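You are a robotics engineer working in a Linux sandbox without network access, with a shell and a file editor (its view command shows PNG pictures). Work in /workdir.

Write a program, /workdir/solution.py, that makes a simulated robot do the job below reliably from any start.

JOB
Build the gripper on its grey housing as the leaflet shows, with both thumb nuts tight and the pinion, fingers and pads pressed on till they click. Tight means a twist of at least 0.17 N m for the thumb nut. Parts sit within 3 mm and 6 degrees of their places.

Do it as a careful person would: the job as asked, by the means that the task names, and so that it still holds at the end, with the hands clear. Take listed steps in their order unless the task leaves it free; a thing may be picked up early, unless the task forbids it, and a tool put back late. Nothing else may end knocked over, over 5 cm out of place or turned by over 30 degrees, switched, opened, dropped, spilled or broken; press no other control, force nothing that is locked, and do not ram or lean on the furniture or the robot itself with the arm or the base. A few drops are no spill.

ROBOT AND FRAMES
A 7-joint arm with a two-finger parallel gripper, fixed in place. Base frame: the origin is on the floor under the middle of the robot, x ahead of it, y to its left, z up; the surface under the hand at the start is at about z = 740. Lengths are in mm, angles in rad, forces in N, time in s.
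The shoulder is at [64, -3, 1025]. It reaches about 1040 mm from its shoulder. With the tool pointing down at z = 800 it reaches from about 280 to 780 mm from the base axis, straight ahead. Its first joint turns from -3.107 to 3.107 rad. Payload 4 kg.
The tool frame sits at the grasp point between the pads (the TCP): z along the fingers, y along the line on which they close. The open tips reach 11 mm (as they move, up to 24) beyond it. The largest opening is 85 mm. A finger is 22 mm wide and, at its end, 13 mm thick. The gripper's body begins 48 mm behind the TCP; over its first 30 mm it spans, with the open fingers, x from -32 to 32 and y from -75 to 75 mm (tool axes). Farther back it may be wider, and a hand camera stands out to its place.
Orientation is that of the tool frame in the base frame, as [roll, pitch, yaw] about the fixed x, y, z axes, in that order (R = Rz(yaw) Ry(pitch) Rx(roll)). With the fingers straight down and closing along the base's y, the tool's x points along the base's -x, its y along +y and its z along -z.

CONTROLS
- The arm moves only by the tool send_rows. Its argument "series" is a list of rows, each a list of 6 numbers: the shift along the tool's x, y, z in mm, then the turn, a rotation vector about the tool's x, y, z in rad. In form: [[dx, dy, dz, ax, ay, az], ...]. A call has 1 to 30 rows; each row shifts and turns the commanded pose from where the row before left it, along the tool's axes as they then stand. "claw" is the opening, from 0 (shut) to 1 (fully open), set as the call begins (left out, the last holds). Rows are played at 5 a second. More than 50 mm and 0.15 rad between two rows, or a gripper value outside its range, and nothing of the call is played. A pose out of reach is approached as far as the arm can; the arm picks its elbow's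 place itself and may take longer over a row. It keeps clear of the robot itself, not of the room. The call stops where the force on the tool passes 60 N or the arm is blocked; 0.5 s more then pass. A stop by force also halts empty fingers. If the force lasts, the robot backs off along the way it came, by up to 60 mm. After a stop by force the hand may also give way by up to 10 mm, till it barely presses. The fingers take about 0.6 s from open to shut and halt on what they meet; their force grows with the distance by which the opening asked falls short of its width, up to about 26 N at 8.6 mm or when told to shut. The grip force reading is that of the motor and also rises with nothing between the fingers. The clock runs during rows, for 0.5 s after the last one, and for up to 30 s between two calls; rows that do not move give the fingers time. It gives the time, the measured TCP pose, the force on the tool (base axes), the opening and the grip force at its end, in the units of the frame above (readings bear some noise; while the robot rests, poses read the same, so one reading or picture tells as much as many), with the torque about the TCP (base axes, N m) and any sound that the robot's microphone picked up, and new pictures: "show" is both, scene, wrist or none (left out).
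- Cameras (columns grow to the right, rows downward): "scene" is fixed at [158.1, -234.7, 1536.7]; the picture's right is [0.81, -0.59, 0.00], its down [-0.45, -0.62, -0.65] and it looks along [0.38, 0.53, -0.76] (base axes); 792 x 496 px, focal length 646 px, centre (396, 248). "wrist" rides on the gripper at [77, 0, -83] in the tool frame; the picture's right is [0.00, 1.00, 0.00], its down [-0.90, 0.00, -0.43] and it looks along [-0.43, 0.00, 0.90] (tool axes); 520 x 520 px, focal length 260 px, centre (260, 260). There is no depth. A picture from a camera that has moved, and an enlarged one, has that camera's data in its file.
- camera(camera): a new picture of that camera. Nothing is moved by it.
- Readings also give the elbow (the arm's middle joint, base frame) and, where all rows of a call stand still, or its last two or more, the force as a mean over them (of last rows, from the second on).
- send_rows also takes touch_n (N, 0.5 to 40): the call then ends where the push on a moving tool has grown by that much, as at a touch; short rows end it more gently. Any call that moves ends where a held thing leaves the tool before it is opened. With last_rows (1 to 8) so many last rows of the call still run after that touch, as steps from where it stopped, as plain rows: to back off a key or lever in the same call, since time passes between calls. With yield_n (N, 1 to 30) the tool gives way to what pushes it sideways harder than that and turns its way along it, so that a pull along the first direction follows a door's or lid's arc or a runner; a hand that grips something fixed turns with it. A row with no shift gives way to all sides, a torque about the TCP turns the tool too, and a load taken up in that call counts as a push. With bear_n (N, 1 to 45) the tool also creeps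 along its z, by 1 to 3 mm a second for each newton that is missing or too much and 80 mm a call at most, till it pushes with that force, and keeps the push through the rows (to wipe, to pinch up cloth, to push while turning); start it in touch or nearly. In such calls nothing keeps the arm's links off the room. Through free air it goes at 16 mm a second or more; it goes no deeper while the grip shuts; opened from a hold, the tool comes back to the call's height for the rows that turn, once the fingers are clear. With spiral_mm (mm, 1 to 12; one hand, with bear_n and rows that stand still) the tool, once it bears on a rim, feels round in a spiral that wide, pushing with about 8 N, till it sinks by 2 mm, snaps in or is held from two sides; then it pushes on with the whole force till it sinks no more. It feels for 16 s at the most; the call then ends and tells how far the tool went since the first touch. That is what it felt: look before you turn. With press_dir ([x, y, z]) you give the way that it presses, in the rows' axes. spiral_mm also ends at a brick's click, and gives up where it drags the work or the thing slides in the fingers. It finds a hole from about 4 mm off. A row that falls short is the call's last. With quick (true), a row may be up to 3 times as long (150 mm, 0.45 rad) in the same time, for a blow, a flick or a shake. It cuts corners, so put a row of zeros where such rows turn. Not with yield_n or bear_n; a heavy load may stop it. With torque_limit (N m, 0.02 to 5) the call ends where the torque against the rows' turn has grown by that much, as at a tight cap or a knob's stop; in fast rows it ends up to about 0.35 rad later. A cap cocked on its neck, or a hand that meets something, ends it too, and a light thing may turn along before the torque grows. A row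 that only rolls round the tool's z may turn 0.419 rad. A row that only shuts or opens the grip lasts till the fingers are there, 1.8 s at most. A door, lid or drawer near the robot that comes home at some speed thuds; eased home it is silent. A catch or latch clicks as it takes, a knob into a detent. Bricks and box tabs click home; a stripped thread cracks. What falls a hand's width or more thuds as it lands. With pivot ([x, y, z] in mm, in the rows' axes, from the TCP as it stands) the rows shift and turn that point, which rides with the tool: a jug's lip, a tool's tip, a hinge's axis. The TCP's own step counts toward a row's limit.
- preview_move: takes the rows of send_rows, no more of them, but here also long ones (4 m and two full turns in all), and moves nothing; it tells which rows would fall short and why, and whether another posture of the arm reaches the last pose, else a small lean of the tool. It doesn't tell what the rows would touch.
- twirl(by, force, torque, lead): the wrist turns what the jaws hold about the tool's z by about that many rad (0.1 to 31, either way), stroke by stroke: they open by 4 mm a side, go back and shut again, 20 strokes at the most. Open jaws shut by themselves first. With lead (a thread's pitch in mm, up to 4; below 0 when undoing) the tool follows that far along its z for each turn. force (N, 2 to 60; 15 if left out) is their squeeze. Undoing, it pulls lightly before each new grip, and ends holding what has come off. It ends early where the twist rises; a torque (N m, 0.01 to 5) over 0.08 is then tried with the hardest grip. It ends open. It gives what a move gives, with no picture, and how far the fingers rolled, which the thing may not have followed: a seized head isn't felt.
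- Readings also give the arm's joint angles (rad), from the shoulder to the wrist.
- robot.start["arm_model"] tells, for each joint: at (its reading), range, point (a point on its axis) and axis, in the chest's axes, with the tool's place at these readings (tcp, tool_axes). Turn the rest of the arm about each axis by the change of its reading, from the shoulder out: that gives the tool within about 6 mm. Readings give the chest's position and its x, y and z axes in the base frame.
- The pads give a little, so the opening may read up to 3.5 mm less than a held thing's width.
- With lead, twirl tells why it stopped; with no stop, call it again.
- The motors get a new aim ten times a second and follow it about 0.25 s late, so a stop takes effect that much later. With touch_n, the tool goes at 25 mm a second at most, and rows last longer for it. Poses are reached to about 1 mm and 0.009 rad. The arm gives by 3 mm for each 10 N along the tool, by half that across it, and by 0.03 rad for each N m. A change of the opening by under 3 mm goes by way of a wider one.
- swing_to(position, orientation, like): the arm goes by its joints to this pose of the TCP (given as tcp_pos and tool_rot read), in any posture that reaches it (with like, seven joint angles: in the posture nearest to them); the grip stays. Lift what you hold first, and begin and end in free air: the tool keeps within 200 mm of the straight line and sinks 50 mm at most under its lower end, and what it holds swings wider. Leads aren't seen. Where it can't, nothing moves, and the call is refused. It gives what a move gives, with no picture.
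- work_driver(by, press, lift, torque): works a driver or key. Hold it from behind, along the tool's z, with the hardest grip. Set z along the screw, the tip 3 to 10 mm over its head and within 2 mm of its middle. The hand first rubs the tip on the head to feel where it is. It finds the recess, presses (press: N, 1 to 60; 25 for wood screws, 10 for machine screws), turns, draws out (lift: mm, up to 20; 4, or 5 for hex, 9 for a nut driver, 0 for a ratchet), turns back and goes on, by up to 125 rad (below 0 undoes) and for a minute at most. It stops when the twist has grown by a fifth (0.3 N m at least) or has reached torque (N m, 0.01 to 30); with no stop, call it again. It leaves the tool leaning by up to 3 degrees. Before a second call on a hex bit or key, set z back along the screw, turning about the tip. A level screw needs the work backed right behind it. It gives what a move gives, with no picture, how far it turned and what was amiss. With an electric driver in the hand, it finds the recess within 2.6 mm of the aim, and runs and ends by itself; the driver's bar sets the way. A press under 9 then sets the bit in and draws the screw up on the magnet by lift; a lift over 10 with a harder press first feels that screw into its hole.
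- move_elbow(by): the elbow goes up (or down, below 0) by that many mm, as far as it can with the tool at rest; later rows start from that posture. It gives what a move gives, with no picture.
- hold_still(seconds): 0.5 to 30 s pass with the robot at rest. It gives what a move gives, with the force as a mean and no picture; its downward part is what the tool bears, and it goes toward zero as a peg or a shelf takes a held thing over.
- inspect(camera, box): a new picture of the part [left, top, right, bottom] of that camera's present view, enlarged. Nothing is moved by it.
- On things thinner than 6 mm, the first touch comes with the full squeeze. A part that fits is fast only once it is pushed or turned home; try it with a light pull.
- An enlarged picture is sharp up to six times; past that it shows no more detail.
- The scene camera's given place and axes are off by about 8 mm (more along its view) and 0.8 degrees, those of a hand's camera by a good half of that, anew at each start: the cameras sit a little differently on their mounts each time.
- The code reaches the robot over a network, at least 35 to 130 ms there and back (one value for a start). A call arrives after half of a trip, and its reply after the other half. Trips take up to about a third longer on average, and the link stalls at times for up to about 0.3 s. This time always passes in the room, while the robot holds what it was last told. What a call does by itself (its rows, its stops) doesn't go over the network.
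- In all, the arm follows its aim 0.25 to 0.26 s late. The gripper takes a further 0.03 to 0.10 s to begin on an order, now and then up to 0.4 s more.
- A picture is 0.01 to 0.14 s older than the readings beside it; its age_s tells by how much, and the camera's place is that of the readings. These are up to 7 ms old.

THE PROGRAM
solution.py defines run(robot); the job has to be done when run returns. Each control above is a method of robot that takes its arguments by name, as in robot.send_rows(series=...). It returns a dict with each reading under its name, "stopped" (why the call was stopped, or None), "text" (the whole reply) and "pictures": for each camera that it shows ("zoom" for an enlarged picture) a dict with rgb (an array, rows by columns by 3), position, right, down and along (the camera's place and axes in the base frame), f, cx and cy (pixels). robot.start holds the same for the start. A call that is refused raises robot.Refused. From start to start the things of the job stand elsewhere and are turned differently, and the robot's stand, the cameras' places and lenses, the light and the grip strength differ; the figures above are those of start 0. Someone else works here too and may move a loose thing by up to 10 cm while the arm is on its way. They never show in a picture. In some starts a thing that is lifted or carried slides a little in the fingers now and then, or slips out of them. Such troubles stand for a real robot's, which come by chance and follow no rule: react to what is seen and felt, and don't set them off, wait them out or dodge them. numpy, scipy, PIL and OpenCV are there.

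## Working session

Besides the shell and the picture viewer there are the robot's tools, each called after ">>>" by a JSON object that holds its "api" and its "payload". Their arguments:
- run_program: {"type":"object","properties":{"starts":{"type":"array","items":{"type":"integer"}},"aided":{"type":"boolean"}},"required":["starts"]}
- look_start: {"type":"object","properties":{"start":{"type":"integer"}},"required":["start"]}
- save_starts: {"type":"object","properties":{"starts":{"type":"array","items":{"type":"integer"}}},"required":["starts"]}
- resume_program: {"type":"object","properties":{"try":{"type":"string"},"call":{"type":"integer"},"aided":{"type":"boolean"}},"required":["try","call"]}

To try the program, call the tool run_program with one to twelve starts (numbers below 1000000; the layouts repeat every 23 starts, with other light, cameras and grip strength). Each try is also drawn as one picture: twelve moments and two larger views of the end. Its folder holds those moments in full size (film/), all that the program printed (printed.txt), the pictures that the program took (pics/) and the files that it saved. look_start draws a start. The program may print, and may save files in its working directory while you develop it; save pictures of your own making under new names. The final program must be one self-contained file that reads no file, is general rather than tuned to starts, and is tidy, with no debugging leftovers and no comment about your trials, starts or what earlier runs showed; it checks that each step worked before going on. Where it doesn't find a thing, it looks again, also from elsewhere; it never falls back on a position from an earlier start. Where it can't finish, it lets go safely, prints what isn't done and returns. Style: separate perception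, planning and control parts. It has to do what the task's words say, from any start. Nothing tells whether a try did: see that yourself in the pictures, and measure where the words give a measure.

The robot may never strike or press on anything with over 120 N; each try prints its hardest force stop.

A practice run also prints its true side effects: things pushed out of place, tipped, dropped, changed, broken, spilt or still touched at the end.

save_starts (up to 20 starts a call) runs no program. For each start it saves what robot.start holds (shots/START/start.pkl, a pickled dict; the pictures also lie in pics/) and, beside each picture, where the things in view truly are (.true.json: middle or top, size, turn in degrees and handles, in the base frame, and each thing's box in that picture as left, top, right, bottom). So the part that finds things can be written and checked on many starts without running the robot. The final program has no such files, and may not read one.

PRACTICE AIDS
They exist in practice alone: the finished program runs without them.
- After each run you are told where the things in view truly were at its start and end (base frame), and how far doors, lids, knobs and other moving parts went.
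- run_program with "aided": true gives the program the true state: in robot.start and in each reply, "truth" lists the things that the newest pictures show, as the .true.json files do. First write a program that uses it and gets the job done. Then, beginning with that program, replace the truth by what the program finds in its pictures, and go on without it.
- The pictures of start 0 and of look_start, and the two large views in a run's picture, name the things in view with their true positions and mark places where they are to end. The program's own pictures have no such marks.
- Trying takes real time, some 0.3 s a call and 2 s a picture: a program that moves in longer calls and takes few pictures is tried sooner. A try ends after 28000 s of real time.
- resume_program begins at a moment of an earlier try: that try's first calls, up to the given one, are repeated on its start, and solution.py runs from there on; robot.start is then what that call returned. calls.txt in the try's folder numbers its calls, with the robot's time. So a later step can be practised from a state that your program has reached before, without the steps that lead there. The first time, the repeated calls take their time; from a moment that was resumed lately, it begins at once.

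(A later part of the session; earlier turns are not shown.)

>>> {"api": "run_program", "payload": {"starts": [127,129,130,131,132]}}

```text
start 127: the program ran to its end; ended at 1425 s after 522 calls; force stops 0; side effects: none; picture: runs/043_start127/film.png
truly, at the start (base frame, mm): servo middle [378.0, -314.0, 764.0], turned -125.0 degrees; slotted cover middle [542.0, -462.0, 744.0], turned 21.0 degrees; toothed rack middle [710.0, -290.0, 757.0], turned 57.0 degrees; toothed rack middle [407.0, -610.0, 757.0], turned 156.0 degrees; pinion middle [753.0, -78.0, 749.0], turned -132.0 degrees; gripper finger middle [421.0, -370.0, 783.0], turned -177.0 degrees; rubber pad middle [868.0, -185.0, 752.0], turned 95.0 degrees; thumb nut middle [596.0, -196.0, 747.0], turned -95.0 degrees; gripper finger middle [610.0, -274.0, 783.0], turned -4.0 degrees; sensor pad middle [367.0, -510.0, 752.0], turned -158.0 degrees; thumb nut middle [293.0, -197.0, 747.0], turned -151.0 degrees; leaflet middle [755.0, -530.0, 873.0], turned -134.0 degrees
truly, at the end (base frame, mm): slotted cover middle [525.0, -284.0, 819.0], turned 45.0 degrees; toothed rack middle [518.0, -276.0, 821.0], turned -135.0 degrees; toothed rack middle [533.0, -291.0, 821.0], turned 45.0 degrees; pinion middle [525.0, -284.0, 816.0], turned -161.0 degrees; gripper finger middle [552.0, -256.0, 867.0], turned -135.0 degrees; rubber pad middle [552.0, -256.0, 904.0], turned 45.0 degrees; thumb nut middle [468.0, -341.0, 830.0], turned -135.0 degrees; gripper finger middle [498.0, -311.0, 867.0], turned 45.0 degrees; sensor pad middle [498.0, -311.0, 904.0], turned -135.0 degrees; thumb nut middle [581.0, -227.0, 830.0], turned -78.0 degrees; leaflet middle [755.0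, -530.0, 873.0], turned -134.0 degrees
The gripper is built.

start 129: the program ran to its end; ended at 2479 s after 842 calls; force stops 0; side effects: none; picture: runs/043_start129/film.png
truly, at the start (base frame, mm): servo middle [356.0, 392.0, 764.0], turned 31.0 degrees; slotted cover middle [638.0, 250.0, 744.0], turned -94.0 degrees; toothed rack middle [352.0, 130.0, 757.0], turned -155.0 degrees; toothed rack middle [379.0, -53.0, 757.0], turned -125.0 degrees; pinion middle [769.0, 327.0, 749.0], turned -139.0 degrees; gripper finger middle [606.0, 457.0, 783.0], turned -56.0 degrees; rubber pad middle [481.0, 411.0, 752.0], turned 63.0 degrees; thumb nut middle [489.0, 29.0, 747.0], turned -54.0 degrees; gripper finger middle [569.0, -132.0, 783.0], turned 51.0 degrees; sensor pad middle [578.0, -6.0, 752.0], turned -83.0 degrees; thumb nut middle [463.0, -141.0, 747.0], turned -99.0 degrees
truly, at the end (base frame, mm): servo middle [522.0, 180.0, 790.0], turned -91.0 degrees; slotted cover middle [522.0, 170.0, 819.0], turned -90.0 degrees; toothed rack middle [512.0, 170.0, 821.0], turned -90.0 degrees; toothed rack middle [533.0, 170.0, 821.0], turned 90.0 degrees; pinion middle [522.0, 170.0, 816.0], turned 167.0 degrees; gripper finger middle [522.0, 208.0, 867.0], turned -90.0 degrees; rubber pad middle [522.0, 208.0, 904.0], turned 90.0 degrees; thumb nut middle [522.0, 90.0, 830.0], turned -33.0 degrees; gripper finger middle [522.0, 132.0, 867.0], turned 90.0 degrees; sensor pad middle [522.0, 132.0, 904.0], turned -90.0 degrees; thumb nut middle [522.0, 250.0, 830.0], turned -1.0 degrees
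Trouble: the part slipped out of the fingers.
Trouble: the part slipped out of the fingers.
The gripper is built.

start 130: the program ran to its end; ended at 1195 s after 439 calls; force stops 0; side effects: none; picture: runs/043_start130/film.png
truly, at the start (base frame, mm): servo middle [407.0, 454.0, 764.0], turned -165.0 degrees; slotted cover middle [645.0, 212.0, 744.0], turned -104.0 degrees; toothed rack middle [594.0, 471.0, 757.0], turned -109.0 degrees; toothed rack middle [408.0, 325.0, 757.0], turned -36.0 degrees; pinion middle [681.0, 353.0, 749.0], turned 63.0 degrees; gripper finger middle [299.0, 393.0, 783.0], turned 128.0 degrees; rubber pad middle [484.0, 414.0, 752.0], turned 106.0 degrees; thumb nut middle [408.0, 110.0, 747.0], turned 116.0 degrees; gripper finger middle [457.0, 49.0, 783.0], turned -7.0 degrees; sensor pad middle [516.0, 30.0, 752.0], turned 175.0 degrees; thumb nut middle [516.0, 92.0, 747.0], turned 48.0 degrees
truly, at the end (base frame, mm): servo middle [522.0, 280.0, 790.0], turned -90.0 degrees; slotted cover middle [522.0, 271.0, 819.0], turned -90.0 degrees; toothed rack middle [512.0, 271.0, 821.0], turned -90.0 degrees; toothed rack middle [532.0, 271.0, 821.0], turned 90.0 degrees; pinion middle [522.0, 270.0, 816.0], turned 64.0 degrees; gripper finger middle [522.0, 309.0, 867.0], turned 90.0 degrees; rubber pad middle [522.0, 309.0, 904.0], turned 90.0 degrees; thumb nut middle [522.0, 350.0, 830.0], turned -167.0 degrees; gripper finger middle [522.0, 233.0, 867.0], turned -90.0 degrees; sensor pad middle [522.0, 233.0, 904.0], turned 90.0 degrees; thumb nut middle [522.0, 190.0, 830.0], turned 120.0 degrees; leaflet middle [837.0, 229.0, 873.0], turned -91.0 degrees
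The gripper is built.

start 131: the program ran to its end; ended at 1197 s after 455 calls; force stops 0; side effects: none; picture: runs/043_start131/film.png
truly, at the start (base frame, mm): servo middle [380.0, -678.0, 764.0], turned -158.0 degrees; slotted cover middle [185.0, -425.0, 744.0], turned 50.0 degrees; toothed rack middle [527.0, -474.0, 757.0], turned 57.0 degrees; toothed rack middle [-46.0, -643.0, 757.0], turned -138.0 degrees; pinion middle [425.0, -601.0, 749.0], turned -64.0 degrees; gripper finger middle [357.0, -360.0, 783.0], turned 82.0 degrees; rubber pad middle [315.0, -594.0, 752.0], turned 108.0 degrees; thumb nut middle [383.0, -487.0, 747.0], turned 154.0 degrees; gripper finger middle [52.0, -533.0, 783.0], turned 68.0 degrees; sensor pad middle [33.0, -419.0, 752.0], turned 175.0 degrees; thumb nut middle [81.0, -582.0, 747.0], turned -7.0 degrees
truly, at the end (base frame, mm): servo middle [230.0, -522.0, 790.0], turned 179.0 degrees; slotted cover middle [220.0, -522.0, 819.0], turned 180.0 degrees; toothed rack middle [220.0, -512.0, 821.0], turned -180.0 degrees; toothed rack middle [220.0, -533.0, 821.0], turned 0.0 degrees; pinion middle [220.0, -522.0, 816.0], turned -78.0 degrees; gripper finger middle [258.0, -522.0, 867.0], turned 0.0 degrees; rubber pad middle [258.0, -522.0, 904.0], turned 180.0 degrees; thumb nut middle [300.0, -522.0, 830.0], turned -139.0 degrees; gripper finger middle [182.0, -522.0, 867.0], turned 0.0 degrees; sensor pad middle [182.0, -522.0, 904.0], turned 180.0 degrees; thumb nut middle [140.0, -522.0, 830.0], turned 50.0 degrees; leaflet middle [224.0, -850.0, 873.0], turned 180.0 degrees
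Trouble: the thumb nut at the red end is not where it was seen.
The gripper is built.

start 132: the program ran to its end; ended at 1281 s after 473 calls; force stops 0; side effects: none; picture: runs/043_start132/film.png
truly, at the start (base frame, mm): servo middle [403.0, 338.0, 764.0], turned -83.0 degrees; slotted cover middle [681.0, 214.0, 744.0], turned 98.0 degrees; toothed rack middle [544.0, 413.0, 757.0], turned 98.0 degrees; toothed rack middle [440.0, 27.0, 757.0], turned 14.0 degrees; pinion middle [542.0, 315.0, 749.0], turned 157.0 degrees; gripper finger middle [495.0, 192.0, 783.0], turned 50.0 degrees; rubber pad middle [415.0, 261.0, 752.0], turned 117.0 degrees; thumb nut middle [713.0, -111.0, 747.0], turned -13.0 degrees; gripper finger middle [676.0, 53.0, 783.0], turned -50.0 degrees; sensor pad middle [577.0, 7.0, 752.0], turned 159.0 degrees; thumb nut middle [534.0, -57.0, 747.0], turned -168.0 degrees
truly, at the end (base frame, mm): slotted cover middle [572.0, 170.0, 819.0], turned 90.0 degrees; toothed rack middle [561.0, 170.0, 821.0], turned -90.0 degrees; toothed rack middle [583.0, 169.0, 821.0], turned 90.0 degrees; pinion middle [572.0, 170.0, 816.0], turned 116.0 degrees; gripper finger middle [572.0, 208.0, 867.0], turned -90.0 degrees; rubber pad middle [572.0, 208.0, 904.0], turned 90.0 degrees; thumb nut middle [572.0, 90.0, 830.0], turned 48.0 degrees; gripper finger middle [572.0, 131.0, 867.0], turned -90.0 degrees; sensor pad middle [572.0, 131.0, 904.0], turned 90.0 degrees; thumb nut middle [572.0, 250.0, 830.0], turned -84.0 degrees; leaflet middle [897.0, 81.0, 873.0], turned -91.0 degrees
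Trouble: the cover is not where it was seen.
Trouble: the part slipped out of the fingers.
The gripper is built.
```

View /workdir/runs/042_start122/film.png

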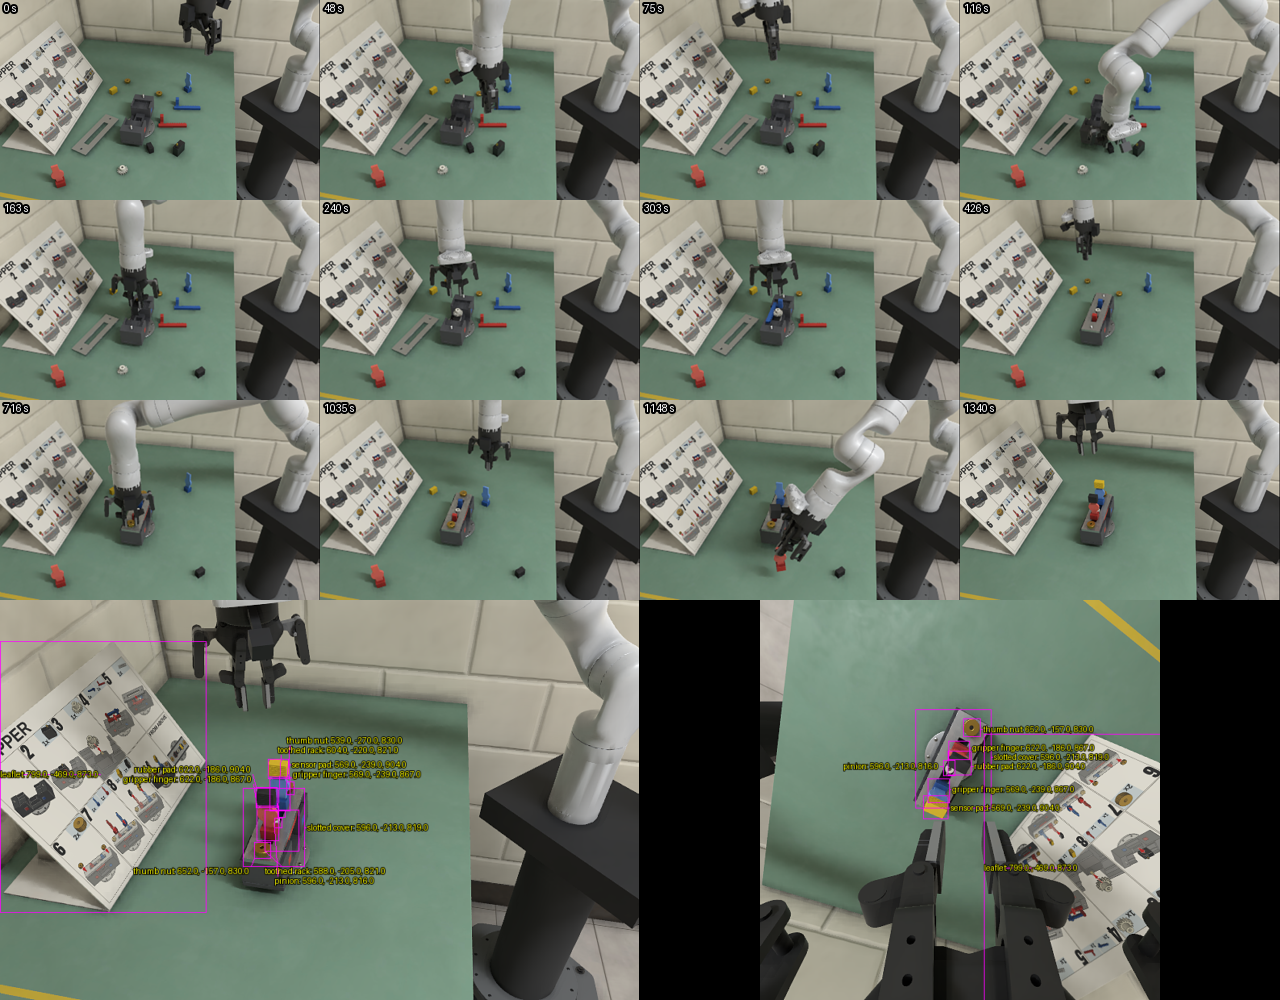

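View /workdir/runs/043_start129/film.png

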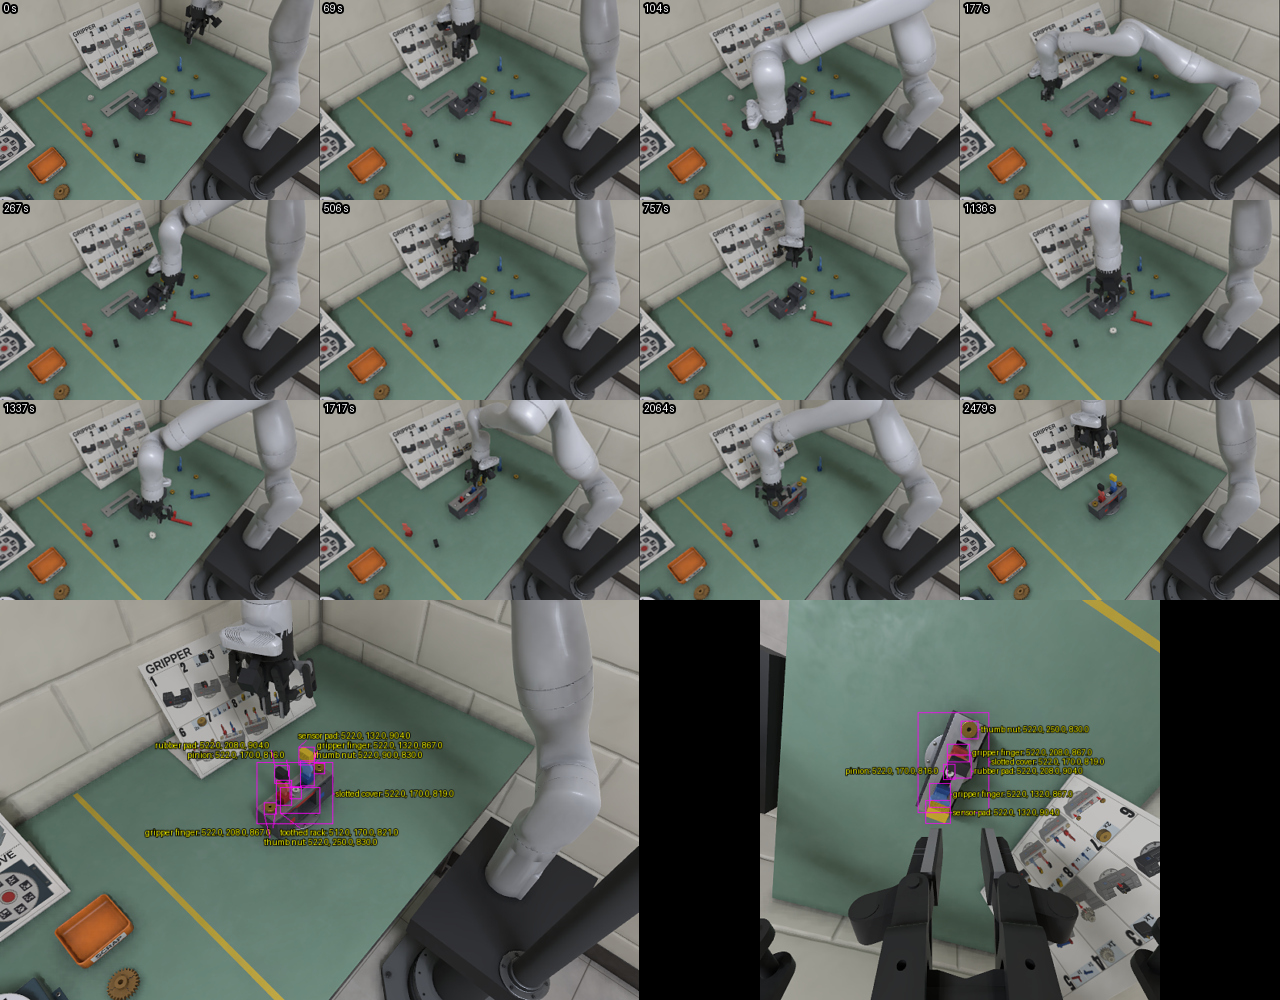

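```bash
cd /workdir; md5sum solution.py runs/04[0-3]_start*/solution.py | awk '{print $1}' | sort | uniq -c; for d in runs/04[0-3]_start*; do echo "$d: $(tr '\n' '|' < $d/printed.txt)"; done
```

```text
     24 a025e82b1d377958d41050931694d5f3
runs/040_start110: Trouble: the thumb nut at the red end is not where it was seen.|Trouble: the part slipped out of the fingers.|The gripper is built.|
runs/040_start111: The gripper is built.|
runs/040_start112: Trouble: the thumb nut at the red end is not where it was seen.|Trouble: the fingers met something on the way to the sensor pad.|The gripper is built.|
runs/040_start113: Trouble: the part slipped out of the fingers.|Trouble: the rubber pad is not where it was seen.|The gripper is built.|
runs/040_start114: Trouble: the pinion is not where it was seen.|The gripper is built.|
runs/040_start119: The gripper is built.|
runs/041_start115: Trouble: the cover is not where it was seen.|The gripper is built.|
runs/041_start117: The gripper is built.|
runs/041_start120: Trouble: the part slipped out of the fingers.|The gripper is built.|
runs/041_start121: The gripper is built.|
runs/041_start124: Trouble: the part slipped out of the fingers.|The gripper is built.|
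runs/041_start128: Trouble: the blue rack is not where it was seen.|The gripper is built.|
runs/042_start116: The gripper is built.|
runs/042_start118: The gripper is built.|
runs/042_start122: Trouble: the thumb nut at the red end is not where it was seen.|Trouble: the part slipped out of the fingers.|The gripper is built.|
runs/042_start123: Trouble: the part slipped out of the fingers.|The gripper is built.|
runs/042_start125: The gripper is built.|
runs/042_start126: Trouble: the thumb nut at the blue end is not where it was seen.|The gripper is built.|
runs/043_start127: The gripper is built.|
runs/043_start129: Trouble: the part slipped out of the fingers.|Trouble: the part slipped out of the fingers.|The gripper is built.|
runs/043_start130: The gripper is built.|
runs/043_start131: Trouble: the thumb nut at the red end is not where it was seen.|The gripper is built.|
runs/043_start132: Trouble: the cover is not where it was seen.|Trouble: the part slipped out of the fingers.|The gripper is built.|
```

```bash
cd /workdir/runs/043_start129; awk '$2>170 && $2<1420 {printf "%s:%s:%s  ", $1, $2, $4} END {print ""}' calls.txt | fold -w 220; ls pics | wc -l; ls film
```

```text
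79:173.0:send_rows  80:174.1:hold_still  81:174.1:inspect  82:175.1:swing_to  83:176.8:send_rows  84:177.8:send_rows  85:178.7:send_rows  86:184.4:send_rows  87:185.9:swing_to  88:188.3:send_rows  89:188.4:inspect  90:19
1.3:send_rows  91:192.2:send_rows  92:193.3:send_rows  93:194.5:send_rows  94:196.6:swing_to  95:197.7:hold_still  96:197.7:camera  97:198.1:inspect  98:204.4:send_rows  99:205.5:swing_to  100:209.1:send_rows  101:210.2:
hold_still  102:210.2:inspect  103:211.2:swing_to  104:212.9:send_rows  105:213.9:send_rows  106:214.8:send_rows  107:218.8:send_rows  108:219.6:send_rows  109:224.8:swing_to  110:225.8:hold_still  111:225.9:inspect  112
:235.8:swing_to  113:236.8:hold_still  114:236.8:inspect  115:242.7:swing_to  116:243.8:hold_still  117:243.8:camera  118:249.4:swing_to  119:250.4:hold_still  120:250.5:camera  121:260.4:swing_to  122:261.4:hold_still  
123:261.5:camera  124:267.1:swing_to  125:268.1:hold_still  126:268.2:inspect  127:270.0:swing_to  128:271.1:hold_still  129:271.1:inspect  130:277.2:swing_to  131:278.3:hold_still  132:278.3:inspect  133:289.8:swing_to 
 134:290.9:hold_still  135:290.9:inspect  136:326.9:swing_to  137:327.9:hold_still  138:328.0:inspect  139:329.4:swing_to  140:330.4:hold_still  141:330.5:inspect  142:336.7:swing_to  143:337.8:hold_still  144:337.8:insp
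ect  145:349.6:swing_to  146:350.6:hold_still  147:350.6:inspect  148:386.8:swing_to  149:387.8:hold_still  150:387.9:inspect  151:389.3:swing_to  152:390.3:hold_still  153:390.4:inspect  154:396.6:swing_to  155:397.7:ho
ld_still  156:397.7:inspect  157:409.4:swing_to  158:410.4:hold_still  159:410.4:inspect  160:446.6:swing_to  161:447.6:hold_still  162:447.7:inspect  163:449.0:swing_to  164:450.1:hold_still  165:450.1:inspect  166:456.
4:swing_to  167:457.4:hold_still  168:457.5:inspect  169:469.2:swing_to  170:470.3:hold_still  171:470.3:inspect  172:506.5:swing_to  173:507.5:hold_still  174:507.6:camera  175:513.2:swing_to  176:514.3:hold_still  177:
514.3:camera  178:524.1:swing_to  179:525.1:hold_still  180:525.2:camera  181:530.8:swing_to  182:531.8:hold_still  183:531.9:inspect  184:533.3:swing_to  185:534.3:hold_still  186:534.3:inspect  187:540.5:swing_to  188:
541.6:hold_still  189:541.6:inspect  190:553.4:swing_to  191:554.5:hold_still  192:554.5:inspect  193:590.7:swing_to  194:591.7:hold_still  195:591.8:camera  196:597.3:swing_to  197:598.3:hold_still  198:598.3:camera  19
9:608.2:swing_to  200:609.2:hold_still  201:609.3:camera  202:614.7:swing_to  203:615.8:hold_still  204:615.9:inspect  205:617.2:swing_to  206:618.2:hold_still  207:618.2:inspect  208:624.5:swing_to  209:625.6:hold_still
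  210:625.6:inspect  211:637.4:swing_to  212:638.4:hold_still  213:638.4:inspect  214:674.6:swing_to  215:675.6:hold_still  216:675.7:camera  217:681.2:swing_to  218:682.3:hold_still  219:682.3:camera  220:692.2:swing_to
  221:693.3:hold_still  222:693.3:camera  223:698.7:swing_to  224:699.8:hold_still  225:699.8:camera  226:705.4:swing_to  227:706.5:hold_still  228:706.5:camera  229:716.4:swing_to  230:717.4:hold_still  231:717.5:camera
  232:722.9:swing_to  233:724.0:hold_still  234:724.0:camera  235:729.5:swing_to  236:730.5:hold_still  237:730.6:camera  238:740.5:swing_to  239:741.5:hold_still  240:741.6:camera  241:747.1:swing_to  242:748.1:hold_sti
ll  243:748.2:inspect  244:749.7:swing_to  245:750.8:hold_still  246:750.8:inspect  247:757.1:swing_to  248:758.2:hold_still  249:758.2:inspect  250:770.0:swing_to  251:771.0:hold_still  252:771.1:inspect  253:807.2:swin
g_to  254:808.3:hold_still  255:808.3:inspect  256:810.7:swing_to  257:811.7:hold_still  258:811.8:inspect  259:817.9:swing_to  260:818.9:hold_still  261:819.0:inspect  262:830.5:swing_to  263:831.5:hold_still  264:831.6
:inspect  265:867.6:swing_to  266:868.7:hold_still  267:868.7:camera  268:874.2:swing_to  269:875.2:hold_still  270:875.2:camera  271:885.3:swing_to  272:886.3:hold_still  273:886.3:camera  274:891.9:swing_to  275:893.0:
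hold_still  276:893.0:inspect  277:894.6:swing_to  278:895.6:hold_still  279:895.7:inspect  280:901.9:swing_to  281:903.0:hold_still  282:903.0:inspect  283:914.7:swing_to  284:915.7:hold_still  285:915.8:inspect  286:94
6.7:send_rows  287:952.0:swing_to  288:955.6:send_rows  289:956.7:hold_still  290:956.7:inspect  291:957.7:swing_to  292:959.9:send_rows  293:960.8:send_rows  294:961.8:send_rows  295:966.5:send_rows  296:967.7:swing_to 
 297:968.7:send_rows  298:968.8:inspect  299:974.8:send_rows  300:975.7:send_rows  301:976.7:send_rows  302:977.9:send_rows  303:980.7:swing_to  304:981.7:hold_still  305:981.8:camera  306:982.0:inspect  307:983.9:swing_
to  308:985.0:hold_still  309:985.0:camera  310:990.5:swing_to  311:991.5:hold_still  312:991.6:camera  313:1001.5:swing_to  314:1002.5:hold_still  315:1002.6:camera  316:1008.1:swing_to  317:1009.1:hold_still  318:1009.
1:inspect  319:1010.6:swing_to  320:1011.7:hold_still  321:1011.7:inspect  322:1018.1:swing_to  323:1019.1:hold_still  324:1019.1:inspect  325:1031.0:swing_to  326:1032.0:hold_still  327:1032.0:inspect  328:1063.0:send_r
ows  329:1069.9:send_rows  330:1070.7:send_rows  331:1072.9:swing_to  332:1076.8:send_rows  333:1077.8:hold_still  334:1077.9:inspect  335:1078.9:swing_to  336:1080.9:send_rows  337:1082.3:send_rows  338:1083.3:send_rows
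  339:1090.3:send_rows  340:1092.6:send_rows  341:1095.6:swing_to  342:1096.6:send_rows  343:1096.6:inspect  344:1102.6:send_rows  345:1103.6:send_rows  346:1104.5:send_rows  347:1111.4:send_rows  348:1112.2:send_rows  3
49:1115.0:swing_to  350:1116.0:hold_still  351:1116.0:camera  352:1116.3:inspect  353:1118.2:swing_to  354:1119.2:hold_still  355:1119.3:camera  356:1124.7:swing_to  357:1125.8:hold_still  358:1125.8:camera  359:1135.7:s
wing_to  360:1136.8:hold_still  361:1136.8:camera  362:1142.3:swing_to  363:1143.4:hold_still  364:1143.4:inspect  365:1144.7:swing_to  366:1145.7:hold_still  367:1145.8:inspect  368:1152.1:swing_to  369:1153.1:hold_stil
l  370:1153.2:inspect  371:1165.0:swing_to  372:1166.0:hold_still  373:1166.0:inspect  374:1197.0:send_rows  375:1203.8:send_rows  376:1210.2:send_rows  377:1212.3:swing_to  378:1216.2:send_rows  379:1217.3:hold_still  3
80:1217.3:inspect  381:1218.5:swing_to  382:1220.5:send_rows  383:1222.2:send_rows  384:1223.1:send_rows  385:1230.2:send_rows  386:1232.6:send_rows  387:1235.0:swing_to  388:1236.1:send_rows  389:1236.1:inspect  390:124
2.2:send_rows  391:1243.1:send_rows  392:1244.1:send_rows  393:1251.0:send_rows  394:1251.8:send_rows  395:1254.5:swing_to  396:1255.5:hold_still  397:1255.5:camera  398:1255.8:inspect  399:1257.7:swing_to  400:1258.7:ho
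ld_still  401:1258.8:camera  402:1264.3:swing_to  403:1265.3:hold_still  404:1265.4:camera  405:1275.3:swing_to  406:1276.3:hold_still  407:1276.3:camera  408:1281.9:swing_to  409:1282.9:hold_still  410:1283.0:inspect  4
11:1284.3:swing_to  412:1285.4:hold_still  413:1285.4:inspect  414:1291.8:swing_to  415:1292.8:hold_still  416:1292.9:inspect  417:1304.7:swing_to  418:1305.7:hold_still  419:1305.8:inspect  420:1336.9:send_rows  421:133
9.6:swing_to  422:1343.2:send_rows  423:1344.2:hold_still  424:1344.3:inspect  425:1345.6:swing_to  426:1347.9:send_rows  427:1349.4:send_rows  428:1350.3:send_rows  429:1355.7:send_rows  430:1357.9:swing_to  431:1358.9:
send_rows  432:1359.0:inspect  433:1364.8:send_rows  434:1365.7:send_rows  435:1366.7:send_rows  436:1373.6:send_rows  437:1374.3:send_rows  438:1377.1:swing_to  439:1378.2:hold_still  440:1378.2:camera  441:1378.5:inspe
ct  442:1379.6:inspect  443:1385.5:send_rows  444:1386.4:swing_to  445:1390.1:send_rows  446:1391.1:hold_still  447:1391.2:inspect  448:1392.1:swing_to  449:1393.9:send_rows  450:1394.8:send_rows  451:1395.8:send_rows  4
52:1399.3:send_rows  453:1400.4:swing_to  454:1401.4:send_rows  455:1401.5:inspect  456:1403.0:swing_to  457:1405.0:send_rows  458:1405.9:send_rows  459:1406.9:send_rows  460:1412.0:swing_to  461:1413.1:hold_still  462:1
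413.1:inspect  
432
00_0s.png
01_69s.png
02_104s.png
03_177s.png
04_267s.png
05_506s.png
06_757s.png
07_1136s.png
08_1337s.png
09_1717s.png
10_2064s.png
11_2479s.png
```

```bash
cd /workdir; wc -l src/*.py; grep -n "^class \|^def \|^    def " solution.py | sed -n 1,260p
```

```text
   287 src/10_geometry.py
   240 src/15_kit.py
   302 src/20_view.py
   145 src/30_find.py
   363 src/35_scene.py
   525 src/38_plan.py
   128 src/40_arm.py
   425 src/50_job.py
  2415 total
29:def pose(p=(0, 0, 0), R=None):
37:def turn(vector):
41:def turn_vector(R):
45:def flat_pose(x, y, z, yaw=0.0):
49:def twist(v):
54:def inverse(T):
58:def apply(T, points):
62:def shifted(T, d):
66:def turned(T, vector, point):
72:def yaw_of(T):
76:def tilt_of(T):
80:def ramp(value, low, high):
84:def unit(v):
88:def turning(a, b):
95:def distance(A, B):
99:def is_near(A, B, shift, angle):
103:class Solid:
106:    def __init__(self, outline, z0, z1, bevel=0.0, frame=None):
121:    def surface(self, spacing):
133:    def edges(self, step):
143:    def contours(self, eye, step):
147:    def edge_table(self, edge):
154:    def hit(self, eye, rays):
164:class Cylinder(Solid):
165:    def __init__(self, x, y, radius, z0, z1, bevel=0.0, frame=None):
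171:    def edges(self, step):
175:    def contours(self, eye, step):
185:def box(x0, x1, y0, y1, z0, z1, bevel=0.0):
190:def line(a, b, step, n1=Z, n2=Z):
197:def ring(x, y, z, radius, step, face=Z):
203:def cast(solids, eye, rays):
216:class Shape:
219:    def __init__(self, solids, marks=(), step=1.5, hidden=()):
229:    def gap(self, T, points, limit):
237:    def set_down(self, down):
242:    def poise(self, down):
246:    def settles(self, side, lean):
251:    def firm_sides(self):
260:    def _fixed_edges(self):
264:    def edges(self, eye):
279:    def visible(self, eye, sharp, across, is_mark):
300:def frame_marks(centre, u, v, step):
305:def housing_shape():
324:def servo_shape():
330:def pinion_shape():
337:def rack_shape():
346:def cover_shape():
352:def nut_shape():
357:def finger_shape(half_width):
364:def pad_shape(half_width):
375:def round_grips(z, width, depth, cost, count):
379:def box_grips(centre, widths, depth, costs):
384:class Part:
397:    def __init__(self, name, colour, shape, grips, seat, entry, turns=1, base=None,
411:    def headings(self):
416:    def aspects(self):
423:    def settled(self, T):
431:    def place(self):
435:    def is_lost(self):
438:    def was_doubted(self, T):
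441:    def alike(self, T):
446:def kit():
501:def tip_reach(opening):
507:def hand_model(opening):
534:def stated_camera(picture):
539:def range_to(eye, rays, screens):
550:def in_sight(eye, points, screens):
554:class View:
557:    def __init__(self, picture, camera, screens=()):
566:    def eye(self):
569:    def project(self, points, camera=None):
573:    def rays(self, pixels):
577:    def on_level(self, pixels, z):
581:    def inside(self, pixels, margin=0):
584:    def sample(self, image, pixels):
590:class EdgeScan:
593:    def __init__(self, view, shape, T, reach, screened=True):
612:    def _measure(self, tangent):
623:    def offsets(self, T, camera=None):
628:    def score(self, moves, slope, blur):
637:    def match(self, expected, width):
652:class EdgeMap:
660:    def __init__(self, view, place, reach, cell, weight=1.0):
677:    def _bins(self, scan, roll=0.0):
681:    def _known(self):
693:    def match(self, shape, T, rolls=(0.0,), screened=True):
710:class Fit:
718:    def __init__(self, T, scans, poses=None):
734:def robust_step(jacobian, misfit, weight, width, deviation, sigma):
742:def fit_pose(views, shape, T, search, sigma, axes=None, pivot=None):
752:    def at(v):
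755:    def scan_at(v, reach):
790:def loose_fit(views, shape, T):
798:def calibrate(shots, mount, shape, T):
806:    def unpack(v):
809:    def disagreement(v):
836:def paint(view, shape, T, mask, origin=(0, 0)):
847:class ColourMaps:
850:    def __init__(self, view, screens=()):
880:    def shows(self, points):
885:    def near(self, colour):
889:    def seeds(self, colour, size, height, wanted, count):
901:    def match(self, shape, colour, T, reach):
929:    def spot(self, shape, colour, rest, yaws, wanted, count):
944:class Terrain:
949:    def __init__(self, H):
956:    def add(self, maps):
966:    def _cells(self, points):
970:    def height(self, points):
973:    def is_bare(self, points):
991:def spot_housing(view):
1002:def turned_round(shape, T, axis=Z):
1006:def ranked(tries):
1011:def crossings(sightings, radius, bench):
1028:def best_fit(fits):
1032:def is_good(fit, quality=0.58):
1038:def is_borne_out(fit, views, shape, quality):
1044:class Scene:
1047:    def __init__(self, camera):
1052:    def bench(self):
1055:    def look_for_housing(self):
1063:    def settle_housing(self, shots, mount):
1076:    def known(self, *but):
1080:    def supposing(self, fitted=(), absent=()):
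1093:    def screens(self, parts):
1096:    def close_view(self, part, T, margin):
1101:    def _view_of(self, part, points):
1108:    def look_round(self):
1122:    def _seems_moved(self, part, maps):
1130:    def _seek(self, part, view):
1144:    def _tell_pose(self, part, T, reach):
1156:    def is_possible(self, part, T):
1165:    def _fit_on_bench(self, part, view, T, reach):
1175:    def confirm(self, part):
1189:    def fallen(self, part, T):
1195:    def suspects(self, part, view):
1208:    def hideouts(self, part, last):
1215:    def view_round(self, part, place):
1220:    def identify(self, part, place, views):
1242:    def _adopt(self, part, T):
1249:    def _sweep(part, place, views):
1272:    def _fit_anyhow(self, part, views, T, axes, reach, depth):
1286:    def in_hand(self, part, G, tool):
1302:    def on_seat(self, part, views):
1313:    def error(self, part):
1318:    def run_off(self, part):
1328:    def is_on_mate(self, part):
1333:    def is_seated(self, part):
1344:class Trouble(Exception):
1377:class Kinematics:
1380:    def __init__(self, start):
1389:    def outward(self, point):
1392:    def wrist(self, T):
1395:    def posture(self, T):
1406:    def reaches(self, T):
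1412:    def elbow(self, q):
1415:    def tool(self, q):
1420:    def forearm(self, T):
1426:    def drawn_in(self, T):
1440:    def between(self, a, b):
1447:class Planner:
1450:    def __init__(self, kinematics, scene):
1455:    def lowest(self, tool, opening, load=None):
1462:    def gap(self, points, but, limit):
1473:    def room(self, tool, opening, load=None, but=None, limit=25.0):
1484:    def sight(self, part, T, eye):
1489:    def is_clear(self, tool, opening, load=None):
1497:    def above(self, T, opening, load=None, least=0.0):
1506:    def crossing(self, a, b, opening, load):
1516:    def may_swing(self, a, b, opening):
1520:    def upright(self, point, yaw):
1525:    def raised(self, T):
1529:    def overhead(self, point):
1532:    def outlook(self, point, wish, mount, opening):
1546:    def best_outlook(self, part, mount, opening):
1561:    def seat(self, part):
1568:    def holds(self, part, T, tilts, nudges):
1590:    def pinches(self, part):
1610:    def ever_rougher_holds(self, part):
1616:    def off_bench(self, part, T, tool, width):
1626:    def bite(part, G, width):
1633:    def may_nudge(self, part, T, closed, width, slide, skew):
1643:    def strain(self, tool, best=0.0):
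1648:    def grasp(self, part, T, hold):
1670:    def margin(self, part, before, way, opening):
1677:    def escape(self, part, hold):
1697:    def own_gap(part, G, opening):
1701:    def can_leave(self, part, tool, width, margin):
1708:    def fitting(self, part, T):
1727:    def twirling(self, nut):
1735:    def free_spots(self, part, avoid=()):
1755:    def stands_free(self, part, T):
1759:    def rests(self, part, grip, tilt):
1781:    def landings(self, part, hold, tilt):
1794:    def places(self, part, rest, G, width, spots):
1802:    def shifts(self, part, T, holds, tilt, spots):
1813:    def leads_on(self, part, end, spots):
1821:    def shifting(self, part, avoid=()):
1834:    def blocker(self, part, move, waiting):
1848:    def is_hemmed_in(self, part):
1856:    def resting_place(self, load, width):
1873:class Dropped(Trouble):
1877:class Refusal(Trouble):
1881:class Arm:
1884:    def __init__(self, robot):
1893:    def _read(self, reply):
1900:    def _call(self, control, end, **arguments):
1916:    def is_twisted(self):
1920:    def send(self, rows, end=None, **options):
1923:    def follow(self, poses, speed=200.0, rate=0.7, rest=0, **options):
1942:    def glide(self, poses, speed=200.0, **options):
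1951:    def swing(self, T):
1965:    def settle(self):
1969:    def grip(self, opening):
1972:    def twirl(self, by, torque):
1978:    def picture(self, points=None):
2010:class GiveUp(Exception):
2014:class Assembler:
2017:    def __init__(self, robot):
2023:    def build(self):
2042:    def make_room(self, part):
2051:    def attempt(self, step, *arguments):
2063:    def fetch(self, part):
2082:    def shift(self, part, waiting=(), located=False):
2098:    def finish(self, part):
2109:    def travel(self, goal):
2128:    def look_from(self, point, wish):
2134:    def clear_hand(self):
2146:    def withdraw(self):
2161:    def find_housing(self):
2183:    def survey(self):
2190:    def look_over(self, point, wish):
2194:    def look_closely(self, part):
2202:    def locate(self, part):
2226:    def look_all_round(self, part, place):
2233:    def examine(self, part):
2242:    def check_load(self):
2251:    def lose_load(self):
2263:    def take(self, part, grasp):
2289:    def pick(self, part, grasp):
2296:    def set_down(self, T):
2305:    def release(self):
2317:    def height_over(self, seat):
2320:    def put_on(self, part, seat, lined_up=False):
2334:    def line_up(self, part, seat):
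2342:    def insert(self, part, seat):
2361:    def start_thread(self, seat):
2371:    def tighten(self, nut):
2391:    def true_up(self, part):
2406:def run(robot):
```

```bash
cd /workdir; python3 -m py_compile solution.py && echo compiles; grep -n "^import\|^from" solution.py; echo "-- file access / leftovers:"; grep -nE "open\(|pickle|imwrite|imread|np\.(load|save)|truth|TODO|DEBUG|debug|\bos\.|start [0-9]|trial|earlier run" solution.py; echo "-- prints:"; grep -n "print(" solution.py; sed -n 2000,2012p solution.py; sed -n 2263,2288p solution.py; sed -n 2342,2415p solution.py
```

```text
compiles
6:import contextlib
7:import functools
8:import itertools
9:import re
10:from collections import namedtuple
12:import cv2
13:import numpy as np
14:from numpy.lib.stride_tricks import sliding_window_view
15:from scipy.ndimage import distance_transform_edt
16:from scipy.optimize import least_squares
17:from scipy.spatial import ConvexHull
18:from scipy.spatial.transform import Rotation
-- file access / leftovers:
-- prints:
2057:                print(f"Trouble: {trouble}.")
2412:        print(f"Stopped: {reason}.")
2415:    print("Not done: " + ", ".join(missing) if missing else "The gripper is built.")
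    Outlook(3.14, 250, (0, 0.55, 1)), Outlook(4.4, 220, lean=(-0.4, 0)),
    Outlook(4.8, 250, (0, -0.55, 1))]
OPPOSITE_VIEWS = [Outlook(np.pi + k * 1.57, 190, (-0.42, 0, 1)) for k in (1, -1)]
ROUND_VIEWS = [(0, (-0.05, 0, 1))] + [(yaw, (-0.42, 0, 1)) for yaw in (0, 1.9, -1.9)]
SURVEY_PLACES = [(0, 0), (270, 0), (-270, 0), (-200, 130), (200, 130), (200, -130), (-200, -130),
                 (-450, 0), (450, 0)]
TRIES_PER_PART, PLACES_TO_SEARCH = 16, 14
TIGHTENING_TORQUE = 0.26


class GiveUp(Exception):
    """The job can't be finished."""

    def take(self, part, grasp):
        arm, planned = self.arm, part.T
        back = pose(-grasp.approach * Z)
        arm.grip(grasp.opening)
        self.travel(part.T @ inverse(grasp.before) @ back)
        if self.scene.confirm(part) is False or not is_near(part.T, planned, 5, 0.35):
            part.mishaps.append(grasp.before)
            raise Trouble(f"the {part.name} is not where it was seen")
        tool = part.T @ inverse(grasp.before)
        arm.swing(tool @ back)
        fault = None
        if arm.follow([tool], 25, rest=1, touch_n=5) and (inverse(tool) @ arm.T)[2, 3] < -2.5:
            fault = "met something on the way to"
        else:
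            G = shifted(grasp.G, (inverse(arm.T) @ part.T - grasp.before)[:3, 3] * (X + Z))
            arm.grip(0)
            least = 2 if grasp.rough else grasp.width - 4
            if not least < arm.opening < max(grasp.width + 2, grasp.opening - 12):
                fault = "did not close as planned on"
                arm.grip(grasp.opening)
        if fault:
            part.mishaps.append(grasp.before)
            arm.glide([tool @ back])
            raise Trouble(f"the fingers {fault} the {part.name}")
        self.load, part.doubts, part.mishaps = Load(part, G), [], []

    def insert(self, part, seat):
        """Lower the held part on to its mate; whether it went home, or a nut took the thread."""
        arm = self.arm
        bottom = shifted(arm.aim, -Z * (self.height_over(seat) + 3))
        arm.sounds.clear()
        arm.follow([bottom], 12, touch_n=3)
        if part.fastening == "screw":
            return self.start_thread(seat)
        if self.height_over(seat) > 2 and "snap" not in arm.sounds:
            arm.follow([bottom], 10, touch_n=4)
        if self.height_over(seat) > 3 and part.shape.radius < 50:
            arm.send([STILL] * 5, bear_n=10, spiral_mm=3)
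        if part.fastening is None:
            return self.height_over(seat) < 2
        for force in (8, 14, 22):
            if "snap" not in arm.sounds and self.height_over(seat) < 4:
                arm.send([STILL] * 8, bear_n=force)
        return "snap" in arm.sounds

    def start_thread(self, seat):
        """Turn the held nut under a light push; whether it then holds against a light pull."""
        arm = self.arm
        arm.follow([turned(arm.aim, -Z * 3.0, seat[:3, 3])], bear_n=4)
        arm.follow([shifted(arm.T, 4.5 * Z)], 10, rest=3)
        holds = arm.force[2] < -2
        if holds:
            arm.follow([shifted(arm.aim, -4 * Z)], 10, rest=1)
        return holds

    def tighten(self, nut):
        """Run a started nut down its thread till the twist has twice risen well past the mark."""
        arm, seat, tool = self.arm, self.planner.seat(nut), self.planner.twirling(nut)
        arm.grip(nut.grips[0].width + 12)
        self.travel(shifted(tool, 15 * Z))
        arm.swing(shifted(tool, 15 * Z))
        arm.glide([tool], touch_n=6)
        left, rises = 2 * np.pi * max(0.0, (nut.T - seat)[2, 3]) / THREAD_PITCH, 0
        for _ in range(10):
            by = 1.5 if rises else np.clip(left + 6, 6, 31)
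            rolled, stopped = arm.twirl(by, TIGHTENING_TORQUE)
            left, rises = left - rolled, rises + ("twist" in (stopped or ""))
            if rises == 2:
                break
        nut.T = seat
        arm.glide([shifted(arm.aim, 25 * Z)])
        if rises < 2:
            nut.placed, nut.tumbled = self.examine(nut), True
            raise Trouble(f"the {nut.name} did not get tight")

    def true_up(self, part):
        """Measure a placed part, and bring it back if the gears have run off; whether it's seen."""
        for _ in range(3):
            if not self.examine(part):
                return False
            motion = self.scene.run_off(part)
            plan = motion is not None and self.planner.fitting(part, part.T)
            if not plan:
                break
            self.take(part, plan.grasp)
            self.arm.follow([inverse(motion) @ self.arm.aim], 5, rate=0.1, rest=2, touch_n=12)
            self.release()
        return True


def run(robot):
    """Build the gripper. Whatever stops the job, end with the hand clear and say what is left."""
    assembler = Assembler(robot)
    try:
        assembler.build()
    except Exception as reason:
        print(f"Stopped: {reason}.")
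    assembler.withdraw()
    missing = [part.name for part in assembler.scene.parts if not part.done]
    print("Not done: " + ", ".join(missing) if missing else "The gripper is built.")
```

View /workdir/runs/040_start112/film.png

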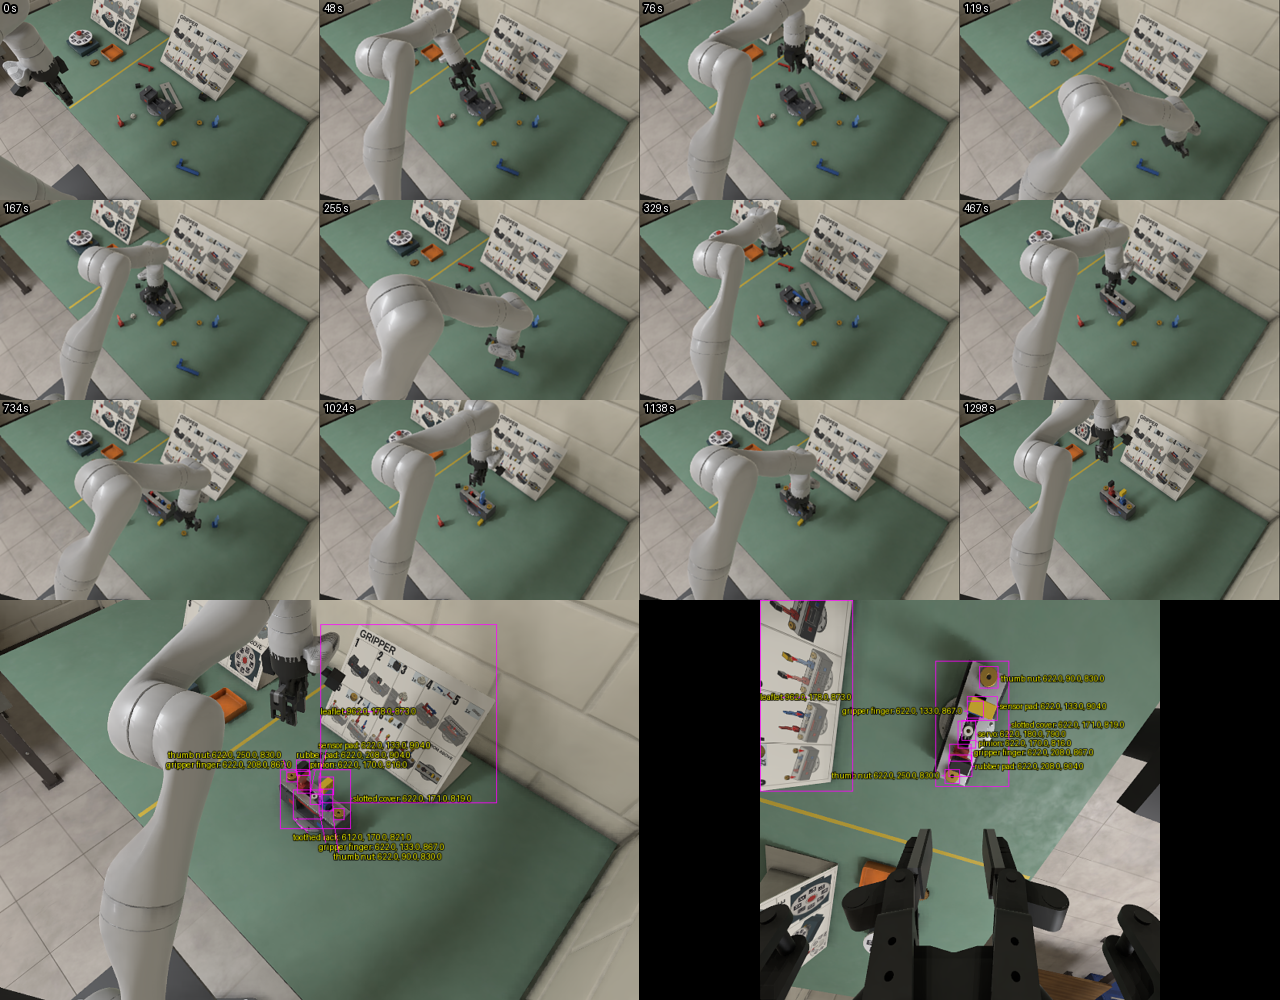

